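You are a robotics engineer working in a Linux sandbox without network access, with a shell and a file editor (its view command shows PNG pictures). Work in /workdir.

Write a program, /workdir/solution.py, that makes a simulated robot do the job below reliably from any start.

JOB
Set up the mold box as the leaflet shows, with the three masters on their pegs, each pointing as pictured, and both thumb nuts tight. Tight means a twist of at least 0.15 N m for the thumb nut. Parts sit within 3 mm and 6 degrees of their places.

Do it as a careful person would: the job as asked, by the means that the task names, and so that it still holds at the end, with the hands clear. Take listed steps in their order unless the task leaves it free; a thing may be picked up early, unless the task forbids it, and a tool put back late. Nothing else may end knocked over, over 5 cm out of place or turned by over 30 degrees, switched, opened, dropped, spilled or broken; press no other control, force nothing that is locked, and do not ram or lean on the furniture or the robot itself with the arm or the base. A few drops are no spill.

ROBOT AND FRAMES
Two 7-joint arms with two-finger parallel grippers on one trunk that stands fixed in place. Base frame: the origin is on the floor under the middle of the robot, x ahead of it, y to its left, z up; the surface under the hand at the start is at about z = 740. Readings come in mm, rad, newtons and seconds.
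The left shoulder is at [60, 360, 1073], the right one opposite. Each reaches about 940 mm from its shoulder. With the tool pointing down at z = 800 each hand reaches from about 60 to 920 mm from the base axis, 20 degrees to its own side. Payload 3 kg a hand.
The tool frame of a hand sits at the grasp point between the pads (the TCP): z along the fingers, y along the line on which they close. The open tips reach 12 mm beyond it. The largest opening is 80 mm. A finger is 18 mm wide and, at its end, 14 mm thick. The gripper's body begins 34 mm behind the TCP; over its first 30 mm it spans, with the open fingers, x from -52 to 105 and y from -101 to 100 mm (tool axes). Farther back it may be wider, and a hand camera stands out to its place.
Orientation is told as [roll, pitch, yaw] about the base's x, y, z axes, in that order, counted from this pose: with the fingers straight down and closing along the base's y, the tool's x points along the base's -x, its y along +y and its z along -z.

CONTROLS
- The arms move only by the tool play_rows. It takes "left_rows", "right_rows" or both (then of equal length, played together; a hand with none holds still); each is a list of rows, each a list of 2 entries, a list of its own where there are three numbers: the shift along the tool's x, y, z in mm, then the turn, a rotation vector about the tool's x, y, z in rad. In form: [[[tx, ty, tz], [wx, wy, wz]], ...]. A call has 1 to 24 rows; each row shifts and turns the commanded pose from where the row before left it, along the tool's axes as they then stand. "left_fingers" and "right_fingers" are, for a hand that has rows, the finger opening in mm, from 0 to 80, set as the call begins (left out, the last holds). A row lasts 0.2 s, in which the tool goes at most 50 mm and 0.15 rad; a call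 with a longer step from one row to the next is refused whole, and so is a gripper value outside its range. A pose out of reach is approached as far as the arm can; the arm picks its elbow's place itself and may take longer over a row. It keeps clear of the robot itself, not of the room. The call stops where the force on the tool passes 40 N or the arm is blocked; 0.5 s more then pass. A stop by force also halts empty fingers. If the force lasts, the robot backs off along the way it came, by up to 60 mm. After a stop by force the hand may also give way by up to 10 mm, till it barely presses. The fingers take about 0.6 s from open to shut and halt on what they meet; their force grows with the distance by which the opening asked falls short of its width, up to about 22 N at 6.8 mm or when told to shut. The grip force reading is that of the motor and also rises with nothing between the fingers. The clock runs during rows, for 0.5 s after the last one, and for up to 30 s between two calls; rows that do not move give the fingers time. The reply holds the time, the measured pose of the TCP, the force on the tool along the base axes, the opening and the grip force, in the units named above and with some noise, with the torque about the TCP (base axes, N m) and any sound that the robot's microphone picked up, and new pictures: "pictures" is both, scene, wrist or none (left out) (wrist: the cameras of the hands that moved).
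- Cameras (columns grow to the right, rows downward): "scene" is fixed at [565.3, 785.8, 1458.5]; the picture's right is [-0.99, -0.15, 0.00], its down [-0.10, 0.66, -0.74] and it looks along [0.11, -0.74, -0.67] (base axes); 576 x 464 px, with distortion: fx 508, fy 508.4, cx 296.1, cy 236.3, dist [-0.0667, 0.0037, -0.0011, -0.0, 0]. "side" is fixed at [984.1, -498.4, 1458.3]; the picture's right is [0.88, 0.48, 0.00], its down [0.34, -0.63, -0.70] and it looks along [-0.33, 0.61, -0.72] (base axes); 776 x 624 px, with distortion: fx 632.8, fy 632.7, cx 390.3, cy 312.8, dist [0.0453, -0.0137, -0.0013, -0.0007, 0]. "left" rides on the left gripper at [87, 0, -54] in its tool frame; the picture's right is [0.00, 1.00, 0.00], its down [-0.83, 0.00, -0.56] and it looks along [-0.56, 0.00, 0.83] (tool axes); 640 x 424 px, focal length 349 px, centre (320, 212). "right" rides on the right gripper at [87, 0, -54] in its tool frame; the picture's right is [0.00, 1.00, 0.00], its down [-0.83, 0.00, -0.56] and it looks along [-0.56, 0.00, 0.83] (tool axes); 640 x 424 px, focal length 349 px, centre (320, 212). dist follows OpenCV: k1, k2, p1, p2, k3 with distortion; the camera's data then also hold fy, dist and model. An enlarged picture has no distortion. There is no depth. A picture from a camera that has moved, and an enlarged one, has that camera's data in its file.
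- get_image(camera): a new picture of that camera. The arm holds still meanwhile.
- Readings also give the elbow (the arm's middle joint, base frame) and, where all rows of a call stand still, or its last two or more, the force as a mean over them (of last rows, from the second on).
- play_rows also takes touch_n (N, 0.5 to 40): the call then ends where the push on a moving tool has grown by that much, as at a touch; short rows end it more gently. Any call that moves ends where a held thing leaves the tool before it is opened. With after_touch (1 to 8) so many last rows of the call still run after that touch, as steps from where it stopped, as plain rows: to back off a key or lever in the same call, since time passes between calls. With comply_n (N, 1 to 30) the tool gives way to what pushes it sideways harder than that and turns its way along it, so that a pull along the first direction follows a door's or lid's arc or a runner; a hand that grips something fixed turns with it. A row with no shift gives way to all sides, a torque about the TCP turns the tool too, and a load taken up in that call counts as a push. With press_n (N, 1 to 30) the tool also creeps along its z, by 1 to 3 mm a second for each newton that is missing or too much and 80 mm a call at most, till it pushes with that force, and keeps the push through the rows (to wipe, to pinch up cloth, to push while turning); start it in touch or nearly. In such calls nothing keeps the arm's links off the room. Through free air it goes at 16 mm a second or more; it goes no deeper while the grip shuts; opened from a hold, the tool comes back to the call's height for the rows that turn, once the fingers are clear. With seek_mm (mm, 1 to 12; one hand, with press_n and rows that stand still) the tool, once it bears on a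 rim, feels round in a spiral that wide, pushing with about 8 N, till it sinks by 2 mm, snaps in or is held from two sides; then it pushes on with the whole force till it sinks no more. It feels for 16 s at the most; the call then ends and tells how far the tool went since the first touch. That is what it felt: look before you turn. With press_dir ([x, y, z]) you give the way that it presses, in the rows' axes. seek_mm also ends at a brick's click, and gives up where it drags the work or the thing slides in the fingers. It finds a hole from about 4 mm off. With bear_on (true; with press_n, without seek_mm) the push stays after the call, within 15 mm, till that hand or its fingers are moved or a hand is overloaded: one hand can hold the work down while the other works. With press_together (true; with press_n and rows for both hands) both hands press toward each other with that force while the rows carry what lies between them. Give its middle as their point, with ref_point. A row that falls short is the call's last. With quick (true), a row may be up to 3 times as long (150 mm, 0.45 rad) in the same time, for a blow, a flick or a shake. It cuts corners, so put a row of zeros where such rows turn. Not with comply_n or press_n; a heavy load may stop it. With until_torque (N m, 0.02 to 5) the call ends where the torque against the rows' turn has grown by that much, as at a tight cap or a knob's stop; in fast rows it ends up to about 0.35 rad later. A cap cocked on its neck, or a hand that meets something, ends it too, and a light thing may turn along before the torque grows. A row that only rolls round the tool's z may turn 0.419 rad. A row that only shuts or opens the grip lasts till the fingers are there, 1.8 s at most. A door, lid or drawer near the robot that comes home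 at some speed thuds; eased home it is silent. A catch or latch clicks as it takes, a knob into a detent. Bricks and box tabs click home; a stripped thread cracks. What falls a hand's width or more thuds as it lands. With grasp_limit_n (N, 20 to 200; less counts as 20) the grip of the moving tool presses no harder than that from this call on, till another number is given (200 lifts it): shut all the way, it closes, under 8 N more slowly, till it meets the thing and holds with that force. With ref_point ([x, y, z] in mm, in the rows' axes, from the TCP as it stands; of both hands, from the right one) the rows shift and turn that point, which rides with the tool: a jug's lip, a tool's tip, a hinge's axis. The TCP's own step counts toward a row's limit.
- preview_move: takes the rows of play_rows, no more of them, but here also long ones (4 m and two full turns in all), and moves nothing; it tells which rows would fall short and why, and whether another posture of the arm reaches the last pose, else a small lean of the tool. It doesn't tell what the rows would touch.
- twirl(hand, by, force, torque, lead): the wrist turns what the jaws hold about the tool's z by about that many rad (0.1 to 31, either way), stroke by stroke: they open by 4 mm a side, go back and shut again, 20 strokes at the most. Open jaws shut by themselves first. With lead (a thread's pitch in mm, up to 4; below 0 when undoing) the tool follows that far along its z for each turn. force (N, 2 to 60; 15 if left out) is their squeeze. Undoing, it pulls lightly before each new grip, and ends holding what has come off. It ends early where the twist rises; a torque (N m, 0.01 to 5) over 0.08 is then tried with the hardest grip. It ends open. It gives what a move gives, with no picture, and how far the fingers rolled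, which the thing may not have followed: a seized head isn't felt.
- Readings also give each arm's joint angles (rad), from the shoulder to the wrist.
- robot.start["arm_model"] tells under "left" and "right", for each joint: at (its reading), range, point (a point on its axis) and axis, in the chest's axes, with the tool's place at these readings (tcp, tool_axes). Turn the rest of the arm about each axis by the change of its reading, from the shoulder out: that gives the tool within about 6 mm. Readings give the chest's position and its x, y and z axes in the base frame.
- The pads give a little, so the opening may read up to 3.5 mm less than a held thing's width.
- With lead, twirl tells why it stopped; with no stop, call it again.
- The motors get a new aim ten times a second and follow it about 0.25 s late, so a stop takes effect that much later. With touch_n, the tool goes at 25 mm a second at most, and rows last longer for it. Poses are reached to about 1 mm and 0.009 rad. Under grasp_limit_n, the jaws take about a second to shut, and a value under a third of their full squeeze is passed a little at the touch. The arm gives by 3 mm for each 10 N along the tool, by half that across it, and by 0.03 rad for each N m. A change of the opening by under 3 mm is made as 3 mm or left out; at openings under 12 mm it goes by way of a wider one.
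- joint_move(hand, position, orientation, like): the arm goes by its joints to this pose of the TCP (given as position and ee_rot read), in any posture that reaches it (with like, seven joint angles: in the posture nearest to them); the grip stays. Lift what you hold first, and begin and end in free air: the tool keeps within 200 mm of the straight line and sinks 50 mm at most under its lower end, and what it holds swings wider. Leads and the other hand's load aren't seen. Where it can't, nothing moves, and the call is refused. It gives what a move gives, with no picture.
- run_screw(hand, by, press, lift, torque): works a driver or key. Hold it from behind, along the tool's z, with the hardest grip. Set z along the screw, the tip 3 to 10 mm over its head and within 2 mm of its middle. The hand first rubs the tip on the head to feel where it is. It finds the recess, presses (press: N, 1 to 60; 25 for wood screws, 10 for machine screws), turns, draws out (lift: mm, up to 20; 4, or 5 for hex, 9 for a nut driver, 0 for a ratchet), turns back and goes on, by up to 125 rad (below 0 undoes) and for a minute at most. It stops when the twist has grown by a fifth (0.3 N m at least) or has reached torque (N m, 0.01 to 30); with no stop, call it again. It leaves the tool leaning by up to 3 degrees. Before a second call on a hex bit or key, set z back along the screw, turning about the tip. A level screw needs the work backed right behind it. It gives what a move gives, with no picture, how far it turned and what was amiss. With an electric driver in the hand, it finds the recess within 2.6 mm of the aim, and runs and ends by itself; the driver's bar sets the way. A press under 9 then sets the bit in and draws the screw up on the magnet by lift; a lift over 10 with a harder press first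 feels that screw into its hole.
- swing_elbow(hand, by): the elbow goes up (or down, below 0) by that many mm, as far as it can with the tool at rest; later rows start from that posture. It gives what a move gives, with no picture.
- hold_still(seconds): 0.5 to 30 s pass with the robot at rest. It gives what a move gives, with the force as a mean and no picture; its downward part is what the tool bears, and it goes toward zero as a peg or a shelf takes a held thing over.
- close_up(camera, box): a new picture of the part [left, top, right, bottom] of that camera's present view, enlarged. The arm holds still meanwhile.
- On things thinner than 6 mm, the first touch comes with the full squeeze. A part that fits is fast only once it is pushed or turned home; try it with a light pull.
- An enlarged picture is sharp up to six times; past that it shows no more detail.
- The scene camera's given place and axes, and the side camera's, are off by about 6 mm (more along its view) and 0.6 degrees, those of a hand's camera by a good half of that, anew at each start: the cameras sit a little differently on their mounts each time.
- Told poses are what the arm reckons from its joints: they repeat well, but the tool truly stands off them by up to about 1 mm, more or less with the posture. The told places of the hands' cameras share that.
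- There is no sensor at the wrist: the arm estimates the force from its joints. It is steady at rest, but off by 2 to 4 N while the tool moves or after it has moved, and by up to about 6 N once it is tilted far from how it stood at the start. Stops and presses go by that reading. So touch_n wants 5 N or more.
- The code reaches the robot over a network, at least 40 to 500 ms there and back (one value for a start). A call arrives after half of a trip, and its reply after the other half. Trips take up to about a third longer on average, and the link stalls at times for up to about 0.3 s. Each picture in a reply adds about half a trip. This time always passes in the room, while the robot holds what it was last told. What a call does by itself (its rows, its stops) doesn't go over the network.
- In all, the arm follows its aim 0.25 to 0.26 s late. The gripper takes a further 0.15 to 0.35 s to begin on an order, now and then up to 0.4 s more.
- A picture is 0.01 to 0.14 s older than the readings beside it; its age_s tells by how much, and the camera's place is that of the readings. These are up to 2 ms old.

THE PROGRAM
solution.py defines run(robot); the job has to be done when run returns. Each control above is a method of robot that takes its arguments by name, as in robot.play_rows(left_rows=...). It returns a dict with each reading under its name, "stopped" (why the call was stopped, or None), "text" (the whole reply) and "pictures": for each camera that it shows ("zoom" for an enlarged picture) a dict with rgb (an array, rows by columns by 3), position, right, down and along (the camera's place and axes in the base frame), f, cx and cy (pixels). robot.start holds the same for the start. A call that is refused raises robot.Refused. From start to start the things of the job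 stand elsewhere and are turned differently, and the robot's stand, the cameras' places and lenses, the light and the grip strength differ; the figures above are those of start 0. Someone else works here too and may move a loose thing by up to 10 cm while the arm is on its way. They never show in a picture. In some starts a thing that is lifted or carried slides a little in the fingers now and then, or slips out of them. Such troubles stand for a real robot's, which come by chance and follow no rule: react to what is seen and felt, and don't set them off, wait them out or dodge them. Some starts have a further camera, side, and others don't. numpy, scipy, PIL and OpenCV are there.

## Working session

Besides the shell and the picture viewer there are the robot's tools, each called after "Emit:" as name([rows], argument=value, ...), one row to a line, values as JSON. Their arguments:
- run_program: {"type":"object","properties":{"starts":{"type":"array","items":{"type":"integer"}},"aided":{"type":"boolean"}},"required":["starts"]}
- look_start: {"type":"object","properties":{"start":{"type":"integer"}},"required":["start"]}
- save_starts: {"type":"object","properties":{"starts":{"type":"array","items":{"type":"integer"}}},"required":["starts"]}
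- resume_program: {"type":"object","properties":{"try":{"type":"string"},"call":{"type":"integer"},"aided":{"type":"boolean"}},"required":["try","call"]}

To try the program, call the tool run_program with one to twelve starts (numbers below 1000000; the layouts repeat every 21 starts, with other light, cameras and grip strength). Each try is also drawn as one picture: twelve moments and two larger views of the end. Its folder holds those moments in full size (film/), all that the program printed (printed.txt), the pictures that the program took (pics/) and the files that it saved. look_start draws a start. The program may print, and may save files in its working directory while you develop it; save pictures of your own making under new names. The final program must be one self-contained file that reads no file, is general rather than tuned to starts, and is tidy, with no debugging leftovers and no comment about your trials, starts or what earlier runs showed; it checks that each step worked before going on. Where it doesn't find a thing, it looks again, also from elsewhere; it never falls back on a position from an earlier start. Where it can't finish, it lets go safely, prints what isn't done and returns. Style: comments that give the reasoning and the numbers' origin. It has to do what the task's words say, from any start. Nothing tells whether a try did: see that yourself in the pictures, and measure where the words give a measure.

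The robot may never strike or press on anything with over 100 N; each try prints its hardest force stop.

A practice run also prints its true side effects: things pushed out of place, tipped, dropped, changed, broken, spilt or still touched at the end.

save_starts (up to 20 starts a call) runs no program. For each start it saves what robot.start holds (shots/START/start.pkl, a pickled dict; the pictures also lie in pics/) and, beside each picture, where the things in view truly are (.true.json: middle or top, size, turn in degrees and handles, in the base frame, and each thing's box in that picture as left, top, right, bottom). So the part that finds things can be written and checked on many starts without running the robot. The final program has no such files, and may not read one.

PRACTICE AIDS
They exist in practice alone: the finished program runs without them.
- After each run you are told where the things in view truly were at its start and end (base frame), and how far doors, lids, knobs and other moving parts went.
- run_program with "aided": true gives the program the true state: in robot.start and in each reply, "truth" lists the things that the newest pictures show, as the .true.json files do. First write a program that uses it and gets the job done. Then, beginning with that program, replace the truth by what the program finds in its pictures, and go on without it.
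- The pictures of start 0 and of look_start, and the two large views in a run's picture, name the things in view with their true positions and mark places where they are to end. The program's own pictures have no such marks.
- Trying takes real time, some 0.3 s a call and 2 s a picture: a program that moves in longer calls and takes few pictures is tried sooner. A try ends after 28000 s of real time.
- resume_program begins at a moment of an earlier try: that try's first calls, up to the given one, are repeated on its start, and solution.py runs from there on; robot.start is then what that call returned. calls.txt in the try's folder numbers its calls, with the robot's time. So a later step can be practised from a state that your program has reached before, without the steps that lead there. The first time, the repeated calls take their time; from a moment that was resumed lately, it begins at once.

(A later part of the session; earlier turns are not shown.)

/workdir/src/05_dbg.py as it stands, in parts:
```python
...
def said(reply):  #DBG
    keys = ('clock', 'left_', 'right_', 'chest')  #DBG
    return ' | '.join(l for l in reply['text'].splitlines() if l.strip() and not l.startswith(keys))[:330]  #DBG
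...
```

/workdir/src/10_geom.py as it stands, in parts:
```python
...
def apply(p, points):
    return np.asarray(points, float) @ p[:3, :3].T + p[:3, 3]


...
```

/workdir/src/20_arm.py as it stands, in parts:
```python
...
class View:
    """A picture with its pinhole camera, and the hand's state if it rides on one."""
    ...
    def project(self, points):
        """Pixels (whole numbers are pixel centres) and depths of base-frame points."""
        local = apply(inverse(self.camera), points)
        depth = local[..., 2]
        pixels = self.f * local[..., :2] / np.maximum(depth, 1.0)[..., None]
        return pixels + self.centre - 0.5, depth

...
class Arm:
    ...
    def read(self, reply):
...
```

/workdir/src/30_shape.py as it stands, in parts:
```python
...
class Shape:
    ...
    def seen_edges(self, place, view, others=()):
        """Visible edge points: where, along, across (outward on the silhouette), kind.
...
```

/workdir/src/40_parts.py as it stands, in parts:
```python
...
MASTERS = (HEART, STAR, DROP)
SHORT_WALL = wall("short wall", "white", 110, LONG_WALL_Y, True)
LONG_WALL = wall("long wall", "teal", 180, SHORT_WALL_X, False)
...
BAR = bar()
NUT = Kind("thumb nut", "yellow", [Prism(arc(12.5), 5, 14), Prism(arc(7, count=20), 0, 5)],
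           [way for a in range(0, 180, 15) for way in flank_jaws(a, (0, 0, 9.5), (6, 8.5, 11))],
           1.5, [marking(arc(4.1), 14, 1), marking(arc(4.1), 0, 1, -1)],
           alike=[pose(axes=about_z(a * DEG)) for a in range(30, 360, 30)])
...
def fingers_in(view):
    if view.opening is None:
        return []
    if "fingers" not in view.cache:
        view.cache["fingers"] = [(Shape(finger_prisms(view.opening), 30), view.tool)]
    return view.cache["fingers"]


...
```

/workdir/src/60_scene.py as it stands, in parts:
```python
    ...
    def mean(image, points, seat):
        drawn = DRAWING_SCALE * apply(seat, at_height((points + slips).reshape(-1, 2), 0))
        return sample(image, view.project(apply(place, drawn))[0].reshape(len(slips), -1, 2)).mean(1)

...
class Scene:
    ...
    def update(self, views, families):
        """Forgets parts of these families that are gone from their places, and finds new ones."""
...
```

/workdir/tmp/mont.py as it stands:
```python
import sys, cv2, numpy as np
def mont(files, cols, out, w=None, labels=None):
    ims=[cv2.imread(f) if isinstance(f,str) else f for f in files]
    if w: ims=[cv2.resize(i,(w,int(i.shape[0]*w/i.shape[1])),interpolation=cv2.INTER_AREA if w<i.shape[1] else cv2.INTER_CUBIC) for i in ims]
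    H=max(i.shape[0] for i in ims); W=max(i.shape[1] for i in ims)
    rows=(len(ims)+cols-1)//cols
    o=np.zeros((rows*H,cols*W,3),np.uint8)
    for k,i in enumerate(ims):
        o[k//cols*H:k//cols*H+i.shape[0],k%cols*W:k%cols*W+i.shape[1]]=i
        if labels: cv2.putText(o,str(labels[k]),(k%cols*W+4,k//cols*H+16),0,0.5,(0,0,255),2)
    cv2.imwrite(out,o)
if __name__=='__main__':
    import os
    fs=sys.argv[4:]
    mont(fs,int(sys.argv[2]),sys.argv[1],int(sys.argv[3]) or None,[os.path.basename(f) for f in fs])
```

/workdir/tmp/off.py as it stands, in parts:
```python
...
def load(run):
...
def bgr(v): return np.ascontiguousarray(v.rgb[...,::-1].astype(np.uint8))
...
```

```bash
cd /workdir; cut -c1-260 runs/007_start6/log.txt | sed -n 1,200p
```

```text
[38] base (637.7 187.0 756.0 | 0.0 0.0 172.5) true-est [0.3, -0.0, -0.5] dyaw 0 tilt 0 ['(2.3 -0.6 -2.5 | -0.2 0.3 -0.4)', '(0.4 0.8 -4.0 | -0.0 0.1 0.0)']
[38] loose [('short wall', [624.0, 390.0, 769.0]), ('long wall', [678.0, 390.0, 769.0]), ('short wall', [732.0, 390.0, 769.0]), ('long wall', [786.0, 390.0, 769.0]), ('heart', [823.0, -184.0, 748.0]), ('drop', [627.0, -246.0, 748.0]), ('thumb nut', [590.0, -15
[52] drawn {'heart': '(-34.0 0.0 0.0 | 0.0 0.0 180.0)', 'star': '(0.0 0.0 0.0 | 0.0 0.0 0.0)', 'drop': '(34.0 0.0 0.0 | 0.0 0.0 0.0)'}
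[52] STEP star (0.0 0.0 0.0 | 0.0 0.0 0.0)
[52]  grasp star left cost 0.2 grip (-1.2 1.4 19.4 | -9.4 0.0 179.8) open 46
[62]   locate star [14, 15] 0.78/192 (0.1 -0.9 0.2 | -2.4 -1.5 -143.7)
[62]       at (813.5 170.6 740.1 | -0.0 0.0 34.4) true-est [1.3, 0.2, -0.1] dyaw -72 tilt 0
[67]   at grasp (-0.1 -0.1 1.0 | 0.1 -0.1 -0.2)
[71]   load 16 0.57/61 (-1.8 -0.1 -1.0 | 0.2 0.4 -1.0) w 25.8 true-est [2.7, 1.1, 0.9] dyaw -72 tilt 0
[78]   socket 17 0.74 (1.6 -0.2 0.3 | -0.1 1.1 0.7) [0.53 0.39 0.39 0.51 0.85]
[82]  aside star cost 0.4 (590.0 75.0 740.0 | 0.0 0.0 0.0)
[88]    < left left joints allow a turn about the tool's z of: [2.967, -4.014] | stopped in row 2 (left hand): the force on the tool changed by as much as was asked; the commanded pose now lies on the row's line, as far along as the tool got
[92]  grasp star left cost 0.0 grip (0.0 1.4 19.5 | 0.0 0.0 180.0) open 46
[96]   locate star [18, 19] 0.73/192 (-0.1 0.9 -0.4 | -6.0 -0.2 -143.3)
[96]       at (590.6 76.2 739.9 | -0.0 0.0 0.4) true-est [-0.6, 0.4, 0.1] dyaw 1 tilt 0
[101]   at grasp (0.1 0.7 0.1 | -0.2 0.2 -0.1)
[105]   load 20 0.56/61 (-3.0 -0.2 -0.9 | -0.5 1.1 0.1) w 25.5 true-est [1.5, 0.1, 0.8] dyaw 0 tilt 0
[112]   socket 21 0.95 (2.5 -0.5 0.8 | 0.4 -0.2 0.1) [0.88 0.5  0.38 0.37 0.48]
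[121]   load 22 0.66/63 (0.2 0.1 -1.6 | -0.2 -2.2 -0.1) w 25.5 true-est [-0.2, 0.2, 1.0] dyaw -0 tilt 3
[121]   base 22 1.00/384 (0.4 0.5 0.0 | -0.1 0.1 0.0) true-est [0.8, 0.5, -0.5] dyaw 0 tilt 0
[122]   load 23 0.68/63 (-0.3 -0.1 -0.2 | -0.1 -0.1 0.3) w 25.5 true-est [-1.3, 0.3, 1.0] dyaw -1 tilt 1
[122]   base 23 1.00/385 (0.2 -0.2 0.1 | -0.0 -0.0 0.0) true-est [1.0, 0.2, -0.6] dyaw 0 tilt 0
[124]   hover (0.8 -0.2 0.2 | -0.1 -0.0 0.1)
[125]   down (-1.9 -0.1 -0.8 | 0.1 0.5 0.1) [ 1.6 -0.1  3.6]
[129]   base 24 1.00/518 (-0.1 0.1 -0.1 | 0.0 -0.0 0.0) true-est [0.9, 0.3, -0.5] dyaw 0 tilt 0
[129]   confirm star 24 0.93/64 (0.2 -0.2 0.2 | -0.5 1.3 -0.2) true-est [0.0, -0.3, 0.0] dyaw -1 tilt 0
[129] STEP heart (-34.0 0.0 0.0 | 0.0 0.0 180.0)
[129]  grasp heart right cost 8.9 grip (-0.5 -5.7 16.0 | 2.4 5.7 -45.0) open 44
[139]   locate heart [25, 26] 0.84/163 (-0.5 -0.8 1.7 | -0.1 -0.2 0.5)
[139]       at (823.0 -183.5 740.8 | -0.0 0.0 -147.9) true-est [0.5, -1.2, -0.8] dyaw 180 tilt 0
[144]   at grasp (-0.0 -0.3 0.7 | 0.0 0.0 -0.2)
[148]   load 27 0.90/60 (-0.9 0.5 0.2 | -0.2 0.4 1.6) w 23.6 true-est [0.1, -0.6, -0.9] dyaw -180 tilt 0
[148]  aside heart cost 0.5 (590.0 75.0 740.0 | 0.0 0.0 0.0)
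[159]    < right right joints allow a turn about the tool's z of: [1.047, -5.585] | stopped in row 2 (right hand): the force on the tool changed by as much as was asked; the commanded pose now lies on the row's line, as far along as the tool got
[163]  grasp heart left cost 0.1 grip (-0.0 -0.9 16.0 | 0.0 0.0 180.0) open 45
[174]   locate heart [28, 29] 0.97/173 (-0.5 -0.9 -0.3 | 0.0 0.4 0.4)
[174]       at (589.6 74.1 739.8 | -0.0 0.0 0.5) true-est [-0.6, 0.8, 0.2] dyaw 180 tilt 0
[178]   at grasp (-1.0 -0.0 0.7 | 0.2 -0.1 -0.1)
[182]   load 30 0.79/50 (0.2 -0.1 1.3 | -0.5 -0.1 -0.4) w 24.7 true-est [-1.0, 0.7, -0.4] dyaw -180 tilt 0
[184]   load 31 0.65/49 (-0.2 0.1 -0.2 | 0.2 0.5 -1.2) w 24.7 true-est [-0.9, 0.2, -0.1] dyaw -179 tilt 0
[184]   base 31 0.99/444 (-1.2 0.3 0.3 | 0.2 -0.3 0.0) true-est [-0.3, 0.8, -0.8] dyaw 0 tilt 0
[186]   load 32 0.45/50 (-0.1 -0.1 -0.1 | -0.3 -0.1 0.6) w 24.7 true-est [-0.1, -0.0, -0.2] dyaw -180 tilt 0
[186] TROUBLE the heart isn't in the fingers as it should be
[186] STEP heart (-34.0 0.0 0.0 | 0.0 0.0 180.0)
[188]   load 33 0.62/49 (0.1 -0.1 0.2 | -0.3 0.0 1.2) w 24.7 true-est [-1.0, 0.4, -0.7] dyaw 180 tilt 1
[188]   base 33 0.99/443 (0.3 -0.0 -0.0 | 0.0 0.0 -0.0) true-est [-0.0, 0.7, -0.8] dyaw 0 tilt 0
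[189]   load 34 0.49/59 (2.2 0.2 1.5 | 0.5 -3.7 1.8) w 24.7 true-est [-2.6, 0.6, -2.0] dyaw 178 tilt 0
[189] TROUBLE the heart isn't in the fingers as it should be
[189] STEP heart (-34.0 0.0 0.0 | 0.0 0.0 180.0)
[191]   load 35 0.64/49 (0.1 -0.0 0.1 | -0.0 0.0 -0.0) w 24.7 true-est [-0.3, -0.0, -0.8] dyaw 180 tilt 1
[191]   base 35 0.99/445 (-0.0 -0.0 0.1 | -0.0 0.0 0.0) true-est [-0.1, 0.7, -0.9] dyaw 0 tilt 0
[193]   load 36 0.52/59 (2.3 0.3 1.6 | 1.2 -4.0 1.1) w 24.7 true-est [-3.0, 1.0, -2.0] dyaw 178 tilt 0
[193]   base 36 0.98/438 (-0.1 0.1 -0.3 | 0.0 0.0 -0.0) true-est [-0.1, 0.8, -0.7] dyaw 0 tilt 0
[194]   hover (-0.1 -0.0 0.6 | 0.1 -0.3 0.1)
[195]    < left left joints allow a turn about the tool's z of: [1.222, -5.585] | stopped in row 2 (left hand): the force on the tool changed by as much as was asked; the commanded pose now lies on the row's line, as far along as the tool got
[195]   down (-0.2 -0.0 8.3 | 0.2 -0.3 0.2) [0.2 1.  0.8]
[198]    < left left joints allow a turn about the tool's z of: [1.222, -5.585] | the left tool went since the first touch: [1.4, 0.6, -6.0] | stopped in row 3 (left hand): it sank and bears again, or is held from two sides; the commanded pose is now the measu
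[198]   sought (2.0 0.5 2.4 | -0.1 -1.6 0.2) [0.7 1.4 0.2]
[202]   base 37 1.00/577 (-0.0 0.2 0.1 | 0.0 0.0 -0.0) true-est [-0.1, 1.0, -0.8] dyaw 0 tilt 0
[202]   confirm heart 37 0.93/73 (0.7 0.2 0.9 | 0.1 0.8 -0.8) true-est [0.4, 1.3, -0.2] dyaw 179 tilt 0
[202] STEP drop (34.0 0.0 0.0 | 0.0 0.0 0.0)
[202]  grasp drop right cost 2.0 grip (0.8 2.2 16.0 | 9.4 -0.0 179.8) open 52
[215]   locate drop [38, 39] 0.83/156 (-1.1 0.6 0.1 | 0.5 -0.7 -3.1)
[215]       at (626.6 -243.6 740.1 | -0.0 -0.0 -139.4) true-est [-1.1, -0.7, -0.1] dyaw 0 tilt 0
[219]   at grasp (0.1 -0.0 0.4 | -0.4 -0.0 -0.0)
[223]   load 40 0.72/56 (-1.3 -0.1 -0.4 | 0.0 -1.0 1.6) w 31.5 true-est [-1.3, -1.2, 0.2] dyaw -1 tilt 0
[228]   load 41 0.68/57 (0.0 0.1 -0.1 | 0.5 1.2 0.1) w 31.5 true-est [-1.4, -0.9, 0.3] dyaw -1 tilt 1
[228]   base 41 1.00/442 (0.4 -1.0 -0.1 | -0.2 0.0 0.0) true-est [0.3, 0.0, -0.7] dyaw 0 tilt 0
[229]   load 42 0.60/56 (-0.3 -0.1 0.2 | 0.6 1.2 -3.1) w 31.5 true-est [-1.6, -0.9, -0.4] dyaw 1 tilt 1
[229]   base 42 1.00/414 (-0.1 -0.2 0.4 | 0.1 -0.0 0.0) true-est [0.1, -0.1, -1.1] dyaw 0 tilt 0
[231]   hover (-0.0 -0.4 0.7 | -0.0 -0.1 -0.1)
[232]   down (-1.0 0.3 -0.6 | -0.2 0.1 -0.3) [ 2.4 -1.6  5.4]
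[236]   base 43 1.00/576 (0.1 0.1 -0.4 | -0.0 -0.0 -0.0) true-est [0.2, -0.0, -0.7] dyaw 0 tilt 0
[236]   confirm drop 43 0.99/50 (1.3 0.7 1.0 | -0.0 -0.7 1.6) true-est [0.2, -1.2, -0.3] dyaw 1 tilt 0
[236] STEP short wall (-56.0 0.0 -6.0 | -0.0 -0.0 -90.0)
[236]  grasp short wall left cost 0.0 grip (20.0 0.0 46.0 | 0.0 0.0 180.0) open 25
[245]   locate short wall [44, 45] 0.94/207 (-0.6 -0.6 -0.4 | -0.4 0.1 -0.0)
[245]       at (624.5 389.6 744.6 | -0.4 -0.2 90.0) true-est [-0.4, 0.3, 0.4] dyaw -180 tilt 0
[249]   at grasp (-0.1 -0.1 -0.3 | 0.1 0.0 0.1)
[254]   load 46 0.97/70 (-0.1 0.4 0.4 | 0.5 -0.4 -0.0) w 4.2 true-est [-0.2, -0.2, 0.5] dyaw -180 tilt 0
[257]   load 47 0.97/70 (0.3 -0.2 0.2 | -0.2 -0.1 0.0) w 4.2 true-est [0.1, -0.1, -0.6] dyaw 180 tilt 0
[257]   base 47 0.94/495 (-0.2 0.3 0.0 | 0.2 0.2 0.0) true-est [0.1, 0.2, -0.7] dyaw 0 tilt 0
[258]   load 48 0.98/70 (0.1 -0.1 0.1 | -0.1 0.1 0.1) w 4.2 true-est [-0.7, 0.2, 0.2] dyaw 179 tilt 0
[258]   base 48 0.95/456 (-0.1 -0.1 0.1 | -0.0 0.0 -0.0) true-est [-0.0, 0.2, -0.8] dyaw 0 tilt 0
[259]   hover (-0.9 -0.4 0.8 | -0.2 0.4 -0.0)
[260]   down (0.2 0.4 -1.8 | 0.2 -0.0 -0.0) [ 0.   1.3 -0.2]
[264]   base 49 0.98/610 (0.1 0.2 0.0 | 0.1 0.0 0.0) true-est [0.1, 0.3, -0.8] dyaw 0 tilt 0
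[264]   confirm short wall 49 0.95/102 (1.7 -0.3 -0.7 | -0.2 -0.6 -0.1) true-est [-0.4, 0.6, -2.4] dyaw 179 tilt 0
[264] STEP short wall (56.0 0.0 -6.0 | 0.0 0.0 90.0)
[264]  grasp short wall left cost 0.0 grip (20.0 0.0 46.0 | 0.0 0.0 180.0) open 25
[270]   locate short wall [50, 51] 0.96/207 (-0.4 -0.4 -0.2 | -0.2 0.1 -0.0)
[270]       at (732.3 389.7 744.8 | -0.3 -0.1 89.9) true-est [-0.2, 0.2, 0.2] dyaw -180 tilt 0
[274]   at grasp (-0.7 -0.4 1.0 | -0.3 -0.1 0.0)
[278]   load 52 0.98/70 (0.1 0.1 0.4 | 0.2 -0.4 0.0) w 4.2 true-est [0.2, -0.5, 0.1] dyaw -180 tilt 0
[282]   load 53 0.99/68 (0.2 -0.1 0.1 | -0.1 -0.1 -0.0) w 4.2 true-est [0.1, -0.8, -0.4] dyaw 180 tilt 0
[282]   base 53 0.97/438 (-0.0 -0.3 0.0 | -0.1 0.1 0.1) true-est [0.1, 0.0, -0.8] dyaw 0 tilt 0
[283]   load 54 0.98/68 (0.0 -0.0 -0.0 | -0.0 -0.0 -0.0) w 4.2 true-est [-0.2, -0.3, 0.3] dyaw -180 tilt 0
[283]   base 54 0.93/391 (-0.2 0.1 -0.4 | 0.0 -0.1 -0.2) true-est [-0.2, 0.1, -0.4] dyaw 0 tilt 0
[284]   hover (-0.3 0.1 -0.3 | -0.2 -0.1 0.2)
[285]    < left left joints allow a turn about the tool's z of: [2.967, -4.189] | stopped in row 2 (left hand): the force on the tool changed by as much as was asked; the commanded pose now lies on the row's line, as far along as the tool got
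[285]   down (-0.2 0.4 -1.4 | -0.1 -0.1 0.2) [0.3 0.7 0.6]
[290]   base 55 0.97/528 (0.1 0.3 0.1 | 0.0 0.1 0.1) true-est [0.0, 0.5, -0.5] dyaw 0 tilt 0
[290]   confirm short wall 55 0.98/101 (1.5 -0.2 -1.0 | -0.3 -0.4 0.1) true-est [-0.4, 0.3, -1.9] dyaw -180 tilt 0
[290] STEP long wall (-0.0 -36.0 -6.0 | 0.0 0.0 180.0)
[290]  grasp long wall left cost 0.0 grip (20.0 0.0 46.0 | 0.0 0.0 180.0) open 25
[295]   locate long wall [56, 57] 0.97/229 (-0.3 -0.0 -0.8 | 0.5 0.2 -0.0)
[295]       at (678.0 389.8 744.2 | 0.3 0.5 89.9) true-est [-0.2, 0.1, 0.8] dyaw -180 tilt 0
[299]   at grasp (0.5 -0.1 0.9 | -0.0 0.1 -0.2)
[303]   load 58 0.99/75 (-0.2 0.0 -0.0 | 0.1 -0.4 -0.1) w 4.2 true-est [-0.1, 0.1, 0.8] dyaw 180 tilt 1
[306]   load 59 0.99/76 (0.2 -0.1 0.4 | -0.1 -0.2 0.0) w 4.2 true-est [0.5, -0.4, 0.8] dyaw -180 tilt 0
[306]   base 59 1.00/288 (0.7 -0.0 0.0 | -0.2 -0.1 -0.1) true-est [0.7, 0.5, -0.5] dyaw 0 tilt 0
[308]   load 60 1.00/76 (0.1 -0.0 0.4 | -0.0 0.1 -0.0) w 4.2 true-est [1.0, 0.1, 0.1] dyaw -180 tilt 1
[308]   base 60 1.00/280 (0.1 -0.2 -0.1 | -0.0 0.1 0.0) true-est [0.8, 0.3, -0.5] dyaw 0 tilt 0
[308]   hover (-0.5 -0.2 0.4 | -0.3 0.0 -0.1)
[311]   down (-0.4 0.0 -1.7 | 0.1 -0.1 -0.1) [1.  2.  1.2]
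[315]   base 61 1.00/321 (-0.0 0.2 -0.0 | -0.1 -0.0 0.0) true-est [0.8, 0.5, -0.4] dyaw 0 tilt 0
[315]   confirm long wall 61 0.97/146 (1.1 -0.0 -0.4 | 0.1 -0.9 -0.1) true-est [0.1, -0.2, -2.0] dyaw -180 tilt 0
[315] STEP long wall (0.0 36.0 -6.0 | 0.0 0.0 0.0)
[315]  grasp long wall left cost 0.0 grip (20.0 0.0 46.0 | 0.0 0.0 180.0) open 25
[320]   locate long wall [62, 63] 0.98/231 (-0.0 0.0 -0.4 | 0.4 0.0 0.1)
[320]       at (785.9 390.0 744.6 | 0.3 0.4 90.0) true-est [-0.1, -0.1, 0.4] dyaw 180 tilt 0
[324]   at grasp (0.3 -0.4 -0.1 | 0.3 0.3 0.1)
[329]   load 64 1.00/73 (-0.6 -0.3 0.7 | -0.4 0.1 -0.1) w 4.2 true-est [0.3, -0.2, -0.0] dyaw -180 tilt 0
[333]   load 65 0.99/93 (0.0 -0.1 0.0 | -0.1 -0.1 0.1) w 4.2 true-est [0.6, 0.2, 0.3] dyaw -180 tilt 0
[333]   base 65 0.97/236 (-0.0 -0.1 0.2 | 0.0 -0.1 -0.0) true-est [0.7, 0.4, -0.6] dyaw 0 tilt 0
[334]   load 66 1.00/93 (-0.0 -0.0 0.0 | -0.1 0.1 -0.0) w 4.2 true-est [0.8, 0.5, -0.3] dyaw -180 tilt 1
[334]   base 66 0.98/229 (0.1 0.2 -0.0 | 0.1 -0.0 0.1) true-est [0.8, 0.6, -0.6] dyaw 0 tilt 0
[335]   hover (0.8 -1.2 -0.6 | 0.3 0.1 -0.1)
[338]   down (0.3 -0.2 -1.6 | -0.3 -0.2 -0.0) [0.3 4.7 1.1]
[342]   base 67 0.98/245 (-0.0 -0.0 -0.1 | -0.1 -0.0 -0.0) true-est [0.8, 0.6, -0.5] dyaw 0 tilt 0
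[342]   confirm long wall 67 0.97/146 (1.4 0.0 -0.2 | -0.0 -0.9 -0.1) true-est [0.4, 0.3, -1.9] dyaw -180 tilt 0
[342] STEP clamp bar (-75.0 0.0 42.0 | -0.0 -0.0 -90.0)
[342]  grasp clamp bar left cost 1.0 grip (0.0 0.0 13.8 | 0.0 0.0 180.0) open 40
[348]   locate clamp bar [68, 69] 0.96/278 (-0.4 -0.2 0.1 | -0.5 -0.1 0.0)
[348]       at (546.1 25.9 744.4 | 0.0 -0.0 143.2) true-est [-0.1, 0.1, 0.1] dyaw -0 tilt 0
[353]   at grasp (0.6 -0.4 0.1 | 0.0 0.1 -0.0)
[356]   load 70 0.96/92 (-0.3 -0.0 0.1 | 0.3 0.2 0.0) w 19.4 true-est [0.4, -0.6, 0.0] dyaw -0 tilt 0
[360]   load 71 0.89/92 (-0.0 0.0 0.1 | 0.1 0.2 -0.0) w 19.4 true-est [-0.6, 0.4, 0.1] dyaw 0 tilt 0
[360]   base 71 0.96/273 (-0.7 -0.3 -0.2 | 0.2 0.0 0.0) true-est [0.1, 0.3, -0.3] dyaw 0 tilt 0
[361]   load 72 0.95/92 (0.0 0.0 0.0 | 0.1 -0.0 0.0) w 19.4 true-est [-0.4, -0.5, -0.0] dyaw -0 tilt 1
[361]   base 72 0.91/260 (-0.1 -0.2 0.3 | 0.1 0.1 -0.1) true-est [0.0, 0.1, -0.6] dyaw 0 tilt 0
[362]   hover (-0.4 0.2 -0.2 | 0.1 0.1 0.2)
[363]   down (0.1 -0.3 -1.4 | 0.1 0.1 0.2) [0.5 1.6 1.4]
[367]   base 73 0.97/219 (-0.0 0.5 0.3 | 0.0 -0.1 0.1) true-est [-0.0, 0.6, -0.9] dyaw 0 tilt 0
[367]   confirm clamp bar 73 0.69/138 (3.1 0.2 2.4 | 4.0 -3.4 0.4) true-est [0.6, 0.2, -1.9] dyaw -1 tilt 0
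[367] TROUBLE the clamp bar is not in its seat
[367] STEP clamp bar (-75.0 0.0 42.0 | -0.0 -0.0 -90.0)
[367]  grasp clamp bar left cost 8.2 grip (0.7 -0.0 11.2 | 9.4 -0.0 179.8) open 40
[376]   locate clamp bar [74, 75] 0.72/270 (-2.8 -1.1 -4.8 | -2.5 3.3 -0.8)
[376]       at (713.0 177.3 795.8 | 1.2 1.1 82.3) true-est [-0.0, -0.3, 0.7] dyaw -0 tilt 0
[380]   at grasp (-0.6 0.0 -1.0 | -0.0 0.2 0.4)
[383]   load 76 0.97/98 (-0.1 -0.3 0.7 | -1.3 0.1 0.3) w 19.4 true-est [0.2, 0.0, -0.0] dyaw -0 tilt 0
[385]   load 77 0.92/98 (0.1 -0.0 0.1 | -0.1 -0.1 0.0) w 19.4 true-est [-0.1, -0.0, 0.4] dyaw -0 tilt 0
[385]   base 77 0.95/270 (-0.1 -0.2 -0.5 | -0.2 0.1 0.0) true-est [-0.1, 0.4, -0.4] dyaw 0 tilt 0
[386]   load 78 0.98/98 (-0.1 0.0 -0.1 | 0.1 0.1 -0.0) w 19.4 true-est [0.1, -0.4, -0.3] dyaw 0 tilt 0
[386]   base 78 0.91/269 (0.0 -0.0 0.2 | 0.0 -0.0 0.1) true-est [-0.1, 0.4, -0.6] dyaw 0 tilt 0
[387]   hover (-0.2 -0.2 0.2 | -0.0 -0.1 -0.0)
[389]   down (0.1 0.3 -1.6 | 0.4 0.3 0.0) [1.  1.1 0.9]
[393]   base 79 0.92/275 (-0.1 0.1 -0.1 | -0.0 -0.0 -0.1) true-est [-0.2, 0.5, -0.5] dyaw 0 tilt 0
[393]   confirm clamp bar 79 0.68/138 (1.0 0.2 -1.0 | 0.5 -0.6 0.1) true-est [-0.5, 1.1, -1.5] dyaw 0 tilt 0
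[393] STEP clamp bar (75.0 0.0 42.0 | 0.0 0.0 90.0)
[393]  grasp clamp bar left cost 2.3 grip (-2.5 0.0 16.5 | -0.0 -12.0 -0.0) open 40
[397]   locate clamp bar [80, 81] 0.83/251 (0.5 -0.1 0.1 | 0.2 -0.5 -0.1)
[397]       at (774.1 -35.2 754.7 | -3.6 -1.7 -36.0) true-est [-0.1, 0.1, 0.8] dyaw 180 tilt 4
[402]   at grasp (0.3 -0.0 -0.5 | -0.4 -0.2 -0.3)
[406]   load 82 0.94/114 (-0.4 -0.0 0.7 | -0.9 0.1 -0.2) w 19.4 true-est [0.1, 0.3, 0.3] dyaw 180 tilt 4
[410]   load 83 0.93/114 (-0.0 -0.0 0.0 | -0.1 0.0 -0.0) w 19.4 true-est [-0.7, -0.0, 0.2] dyaw 180 tilt 0
[410]   base 83 0.98/148 (-0.2 -0.5 -0.1 | -0.1 0.0 0.0) true-est [-0.4, 0.0, -0.4] dyaw 0 tilt 0
[411]   load 84 0.93/114 (-0.0 -0.0 -0.0 | -0.0 0.0 0.0) w 19.4 true-est [0.2, -0.3, 0.4] dyaw 180 tilt 0
[411]   base 84 0.99/132 (0.1 0.1 -0.0 | -0.0 0.0 -0.1) true-est [-0.3, 0.2, -0.4] dyaw 0 tilt 0
[412]   hover (0.3 -0.1 0.3 | 0.2 -0.1 0.3)
[413]   down (-0.2 0.5 -1.4 | 0.1 -0.1 -0.2) [0.3 1.7 2. ]
[417]   base 85 0.98/181 (-0.1 -0.3 0.0 | 0.1 -0.0 0.0) true-est [-0.4, -0.2, -0.4] dyaw 0 tilt 0
[417]   confirm clamp bar 85 1.00/138 (-0.7 0.8 -1.4 | -0.6 0.1 -0.3) true-est [-0.0, 0.1, -1.4] dyaw 179 tilt 0
[417] STEP thumb nut (-75.0 0.0 51.5 | 0.0 0.0 180.0)
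[417]  grasp thumb nut left cost 0.3 grip (0.0 0.0 15.5 | 0.0 0.0 90.0) open 45
[426]   locate thumb nut [86, 87] 1.00/128 (-1.0 0.3 -0.3 | 0.6 1.3 0.4)
[426]       at (673.8 -89.7 747.7 | -0.0 0.0 159.6) true-est [-0.8, 0.7, 0.3] dyaw 135 tilt 0
[434]   at grasp (-0.4 -0.2 -0.2 | 0.3 -0.1 0.4)
[438]   load 88 1.00/44 (-0.1 0.4 1.2 | -0.0 0.3 0.2) w 23.9 true-est [-0.9, -0.5, -1.1] dyaw 135 tilt 0
[441]   load 89 0.98/44 (-0.0 -0.1 0.1 | -0.1 0.1 0.0) w 23.9 true-est [0.1, -0.9, -0.6] dyaw 136 tilt 0
[441]   base 89 0.97/192 (0.1 0.7 0.0 | 0.1 -0.1 0.0) true-est [-0.3, 0.4, -0.5] dyaw 0 tilt 0
[442]   load 90 0.96/44 (-0.0 -0.1 0.1 | 0.0 -0.0 -0.0) w 23.9 true-est [-0.4, -0.8, -1.1] dyaw 135 tilt 0
[442]   base 90 0.95/254 (0.1 0.2 0.1 | -0.0 0.1 -0.0) true-est [-0.1, 0.6, -0.6] dyaw 0 tilt 0
[443]   hover (-0.2 -0.4 -0.2 | 0.2 0.1 0.1)
[444]    < left left joints allow a turn about the tool's z of: [2.618, -4.014] | stopped in row 2 (left hand): the force on the tool changed by as much as was asked; the commanded pose now lies on the row's line, as far along as the tool got
[444]   down (-0.2 -0.3 5.2 | -0.1 -0.3 0.0) [-0.2  2.   0.5]
[507]   twirl (712.1 176.2 825.1 | -163.9 73.6 -0.4) 38.4 [-0.4   0.06 -0.11] None fingers rolled: 17.977 | strokes: 7
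[570]   twirl (712.0 176.2 824.0 | -163.5 74.2 -0.5) 37.6 [-0.42 -0.03 -0.13] None fingers rolled: 15.708 | strokes: 6
[606]   twirl (712.2 175.8 824.0 | -144.4 -106.7 -1.1) 35.7 [-0.37  0.18  0.08] the twist at the wrist rose to the torque asked for fingers rolled: 4.8 | strokes: 4 | stopped: the twist at the wrist rose to the torque asked for
[610]   base 91 0.87/164 (-0.7 0.5 0.1 | -0.1 -0.1 -0.2) true-est [-0.7, 0.2, -0.7] dyaw -0 tilt 0
[610]   confirm thumb nut 91 0.76/64 (-0.2 -0.8 -0.5 | 0.5 0.2 1.5) true-est [-1.1, 0.0, -1.6] dyaw 106 tilt 0
[610] STEP thumb nut (75.0 0.0 51.5 | 0.0 0.0 0.0)
[610]  grasp thumb nut right cost 2.6 grip (0.0 0.0 20.5 | 0.0 0.0 45.0) open 45
[624]   locate thumb nut [92, 93] 0.86/128 (1.3 1.0 1.3 | 2.7 -5.8 3.5)
[624]       at (589.3 -153.9 742.8 | -1.4 13.4 -47.4) true-est [0.2, 0.4, -1.7] dyaw 30 tilt 12
[634]   at grasp (-0.1 0.6 -0.4 | -0.1 0.2 -0.1)
[638]   load 94 0.95/38 (4.3 4.1 -2.5 | 4.8 -4.8 -1.4) w 22.0 true-est [-4.4, -0.6, 1.8] dyaw 24 tilt 12
[638]  aside thumb nut cost 0.3 (615.0 75.0 740.0 | 0.0 0.0 40.0)
[649]    < right right joints allow a turn about the tool's z of: [3.316, -3.142] | stopped in row 2 (right hand): the force on the tool changed by as much as was asked; the commanded pose now lies on the row's line, as far along as the tool got
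```

View /workdir/runs/007_start6/film.png

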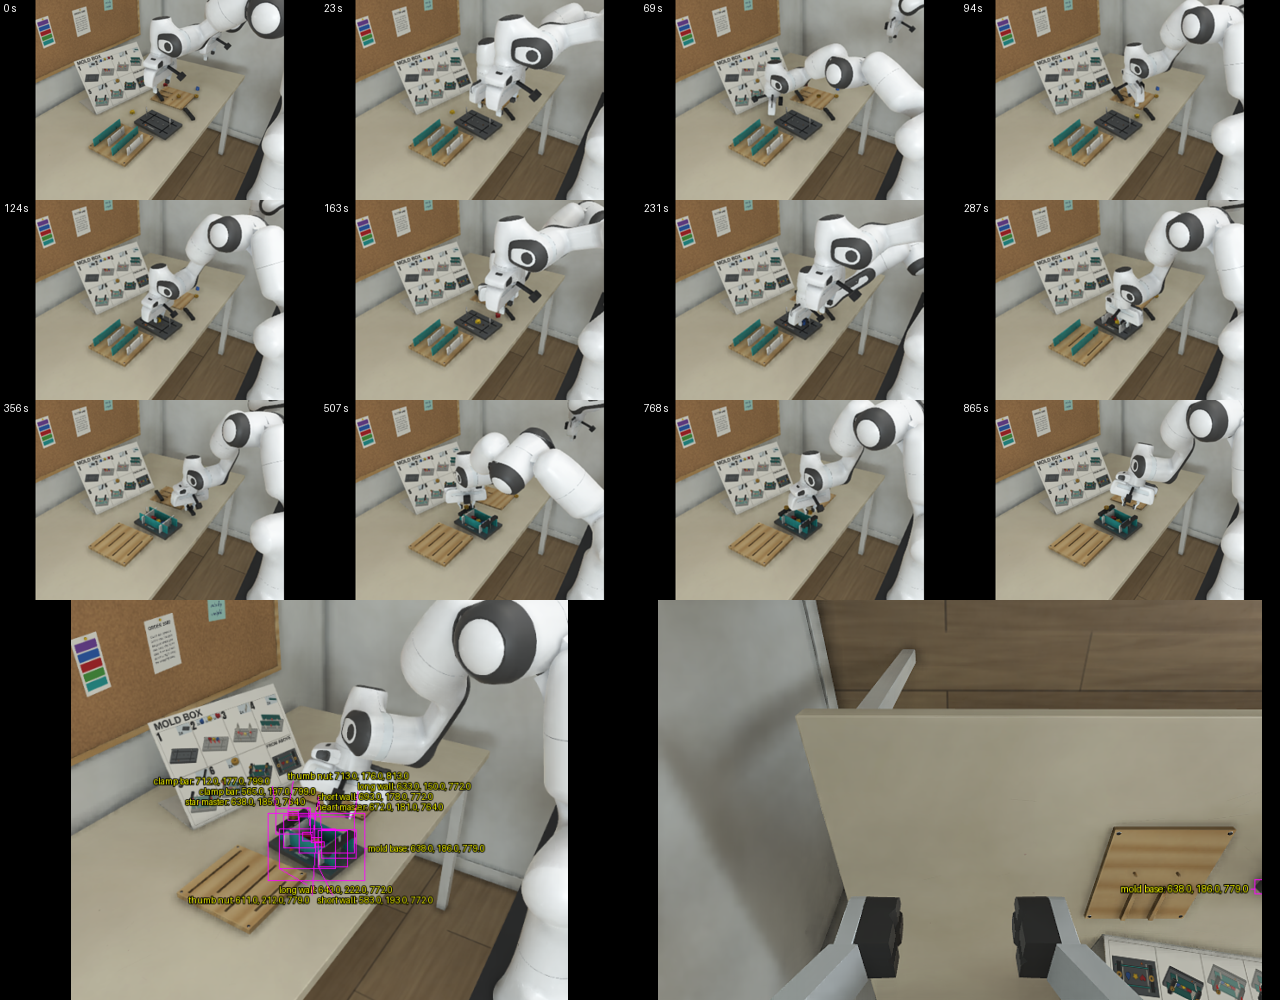

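```bash
cd /workdir; export OMP_NUM_THREADS=1 OPENBLAS_NUM_THREADS=1; sed -i "s/    keys = ('clock', 'left_', 'right_', 'chest')  #DBG/    keys = ('clock', 'left_', 'right_', 'chest', 'left joints allow', 'right joints allow')  #DBG/" src/05_dbg.py; grep -v "  base " runs/007_start6/log.txt | cut -c1-200 | sed -n '/^\[649\]/,$p' | sed 's/.*joints allow.*| stopped/ stopped/'
cat > tmp/show.py <<'E'
"""show.py RUN n1 n2 ... : crops of views with the noted fits drawn; prefix f = full view"""
import sys
exec(open('/workdir/tmp/off.py').read())
KIND={k.name:k for k in MASTERS+(SHORT_WALL,LONG_WALL,BAR,NUT)}
def stream(f):
    out=[]
    try:
        with open(f,'rb') as fh:
            while True: out.append(pickle.load(fh))
    except (EOFError,FileNotFoundError): pass
    return out
def rundir(run): return sorted(glob.glob(f'/workdir/runs/{run}'))[-1]
def views(run,ns=None):
    out={}
    for d in stream(rundir(run)+'/views.pkl'):
        if ns is None or d['number'] in ns:
            v=View.__new__(View); v.__dict__.update(d); v.rgb=cv2.imdecode(d['png'],1).astype(np.float32); v.cache={}; out[d['number']]=v
    return out
def notes(run): return stream(rundir(run)+'/notes.pkl')
def crop(v,items,S=330,bare=False):
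    if not items: return cv2.resize(bgr(v),(S*3//2,S))
    k,p=items[0]; px=v.project(apply(p,k.corners))[0]; c=np.clip(px.mean(0),0,v.size); r=min(212,max(np.ptp(px,axis=0).max()*0.7,30)); sc=S/(2*r)
    w=copy.copy(v); M=np.array([[sc,0,-(c[0]-r+.5)*sc+sc/2-.5],[0,sc,-(c[1]-r+.5)*sc+sc/2-.5]])
    im=cv2.warpAffine(bgr(v),M,(S,S),flags=cv2.INTER_CUBIC)
    for k,p in ([] if bare else items):
        pts,_,_,kk=k.seen_edges(p,v,fingers_in(v))
        for q,t in zip(v.project(pts)[0],kk): cv2.circle(im,tuple(np.round((M@[*q,1])*16).astype(int).tolist()),14,{1:(0,255,0),0:(255,255,0),-1:(255,0,255)}[t],-1,cv2.LINE_AA,4)
    return im
if __name__=='__main__':
    run=sys.argv[1]; A=sys.argv[2:]; V=views(run,[int(a.lstrip('fb')) for a in A]); N=notes(run); ims=[]
    for a in A:
        n=int(a.lstrip('fb')); it=[(KIND[d['kind']],d['place']) for d in N if d['number']==n and 'kind' in d][-1:]
        ims.append(bgr(V[n]) if a[0]=='f' else crop(V[n],it,bare=a[0]=='b'))
    mont(ims,2 if A[0][0]=='f' else 4,'/workdir/tmp/m1.png',None,A)
E
python tmp/show.py 007_start6 15 16 17 22 27 31 32 34 40 73 94 95
```

```text
 stopped in row 2 (right hand): the force on the tool changed by as much as was asked; the commanded pose now lies on
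[653]  grasp thumb nut left cost 0.0 grip (0.0 0.0 15.5 | -0.0 -0.0 -150.0) open 45
[667]   locate thumb nut [95, 96] 0.91/128 (-1.2 -1.1 -0.4 | -0.7 0.2 1.7)
[667]       at (614.7 73.6 739.7 | -0.0 0.0 42.9) true-est [-0.7, 0.4, 0.3] dyaw 21 tilt 0
[677]   at grasp (0.7 -0.2 -0.2 | 0.1 -0.1 -0.1)
[681]   load 97 0.95/44 (0.3 0.1 1.1 | -0.2 0.0 -0.3) w 23.6 true-est [-0.8, -0.4, -0.9] dyaw 21 tilt 0
 stopped in row 4 (left hand): the held thing left the tool; the commanded pose is now the measured one
[682] TROUBLE the thumb nut slipped out of the fingers
[682] STEP thumb nut (75.0 0.0 51.5 | 0.0 0.0 0.0)
[689]  grasp thumb nut left cost 0.0 grip (0.0 0.0 15.5 | 0.0 0.0 -30.0) open 45
[704]   locate thumb nut [101, 102] 0.94/128 (-0.1 0.5 -4.6 | -0.5 -1.5 -0.7)
[704]       at (500.0 127.4 739.7 | -0.0 -0.0 -164.9) true-est [0.0, 0.6, 0.3] dyaw -39 tilt 180
[712]   at grasp (0.5 -0.3 -0.3 | 0.0 -0.1 0.1)
[716]   load 103 0.79/47 (6.6 -3.9 -7.5 | -8.2 -13.1 1.2) w 23.6 true-est [5.3, -1.6, 8.1] dyaw -41 tilt 180
[716]  aside thumb nut cost 0.2 (615.0 75.0 740.0 | 0.0 0.0 100.0)
[737]  grasp thumb nut left cost 0.0 grip (0.0 0.0 15.5 | 0.0 0.0 150.0) open 45
[750]   locate thumb nut [104, 105] 0.91/128 (-3.9 0.5 -5.4 | 0.1 0.6 0.7)
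[750]       at (615.2 71.1 739.8 | 0.0 0.0 98.5) true-est [-0.2, -0.1, 0.2] dyaw -38 tilt 180
[760]   at grasp (0.2 -0.9 -0.4 | -0.0 0.1 0.1)
[764]   load 106 0.77/44 (0.5 -0.4 -3.9 | 0.1 -0.1 -5.7) w 23.6 true-est [-1.0, -0.3, 4.0] dyaw -33 tilt 180
[768]   load 107 0.75/42 (0.3 -0.1 0.2 | 0.2 -0.1 -0.0) w 23.6 true-est [1.0, -1.3, 3.9] dyaw -32 tilt 180
[770]   load 108 0.82/48 (-7.4 3.8 -3.8 | 10.3 12.8 -0.7) w 23.6 true-est [-4.8, 2.4, 8.3] dyaw -34 tilt 180
[771]   hover (-0.0 -0.1 0.5 | 0.1 0.3 -0.1)
 stopped in row 2 (left hand): the force on the tool changed by as much as was asked; the commanded pose now lies on th
[773]   down (-0.6 0.2 3.3 | 0.3 -0.2 -0.0) [0.4 1.2 0.9]
[794]   twirl (566.1 193.5 843.7 | -83.9 -141.4 -7.1) 0.4 [-0.44  0.29 -0.06] the grip shut on nothing fingers rolled: 3.665 | strokes: 2 | stopped: the grip shut on nothing
[798]   confirm thumb nut 109 0.94/64 (2.8 0.9 -0.1 | -1.6 -1.8 1.2) true-est [-4.9, -0.3, 6.7] dyaw 165 tilt 134
[798] TROUBLE the thumb nut is not in its seat
[798] STEP thumb nut (75.0 0.0 51.5 | 0.0 0.0 0.0)
[798]  grasp thumb nut left cost 0.0 grip (0.0 0.0 15.5 | 0.0 0.0 90.0) open 45
[808]   locate thumb nut [110, 111] 0.83/137 (-6.1 -1.2 5.5 | -34.3 36.8 -74.5)
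[808]       at (567.4 196.1 812.6 | -37.5 -33.4 88.2) true-est [-3.4, -0.3, 3.4] dyaw -115 tilt 134
[808]  grasp thumb nut left cost 0.6 grip (0.0 0.0 18.0 | 0.0 0.0 165.0) open 45
[817]   locate thumb nut [110, 111, 112] 0.84/201 (0.1 -0.1 -0.1 | -0.1 0.3 102.9)
[817]       at (567.5 196.2 812.5 | 63.1 -10.9 -151.9) true-est [-3.6, -0.3, 3.5] dyaw 134 tilt 134
[828]   at grasp (0.6 -0.3 0.2 | -0.0 0.1 -0.1)
[832]   load 113 0.79/44 (-0.3 -0.1 0.5 | -0.6 0.9 0.6) w 23.6 true-est [-3.3, -0.4, 3.2] dyaw 132 tilt 134
[835]   load 114 0.79/45 (-0.1 -0.2 0.1 | -0.0 0.1 -0.1) w 23.6 true-est [-0.4, 0.2, 4.1] dyaw 146 tilt 179
[836]   load 115 0.76/49 (4.1 7.4 -3.5 | 16.6 -4.7 4.1) w 23.6 true-est [3.6, 4.4, 8.7] dyaw 143 tilt 180
[838]   hover (-0.7 -0.1 0.3 | 0.0 0.1 0.4)
 stopped in row 2 (left hand): the force on the tool changed by as much as was asked; the commanded pose now lies on th
[839]   down (0.1 1.3 3.6 | 0.2 0.0 -0.2) [ 1.3  1.7 -0.2]
[861]   twirl (566.8 196.9 833.0 | -103.0 -141.1 -24.3) 0.0 [-0.38  0.01 -0.3 ] the grip shut on nothing fingers rolled: 2.094 | strokes: 2 | stopped: the grip shut on nothing
[865]   confirm thumb nut 116 0.00/64 (0.0 0.0 0.0 | 0.0 0.0 0.0) true-est [46.7, 16.0, -35.4] dyaw -54 tilt 107
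[865] TROUBLE the thumb nut is not in its seat
[865] GAVE UP the thumb nut could not be fitted
```

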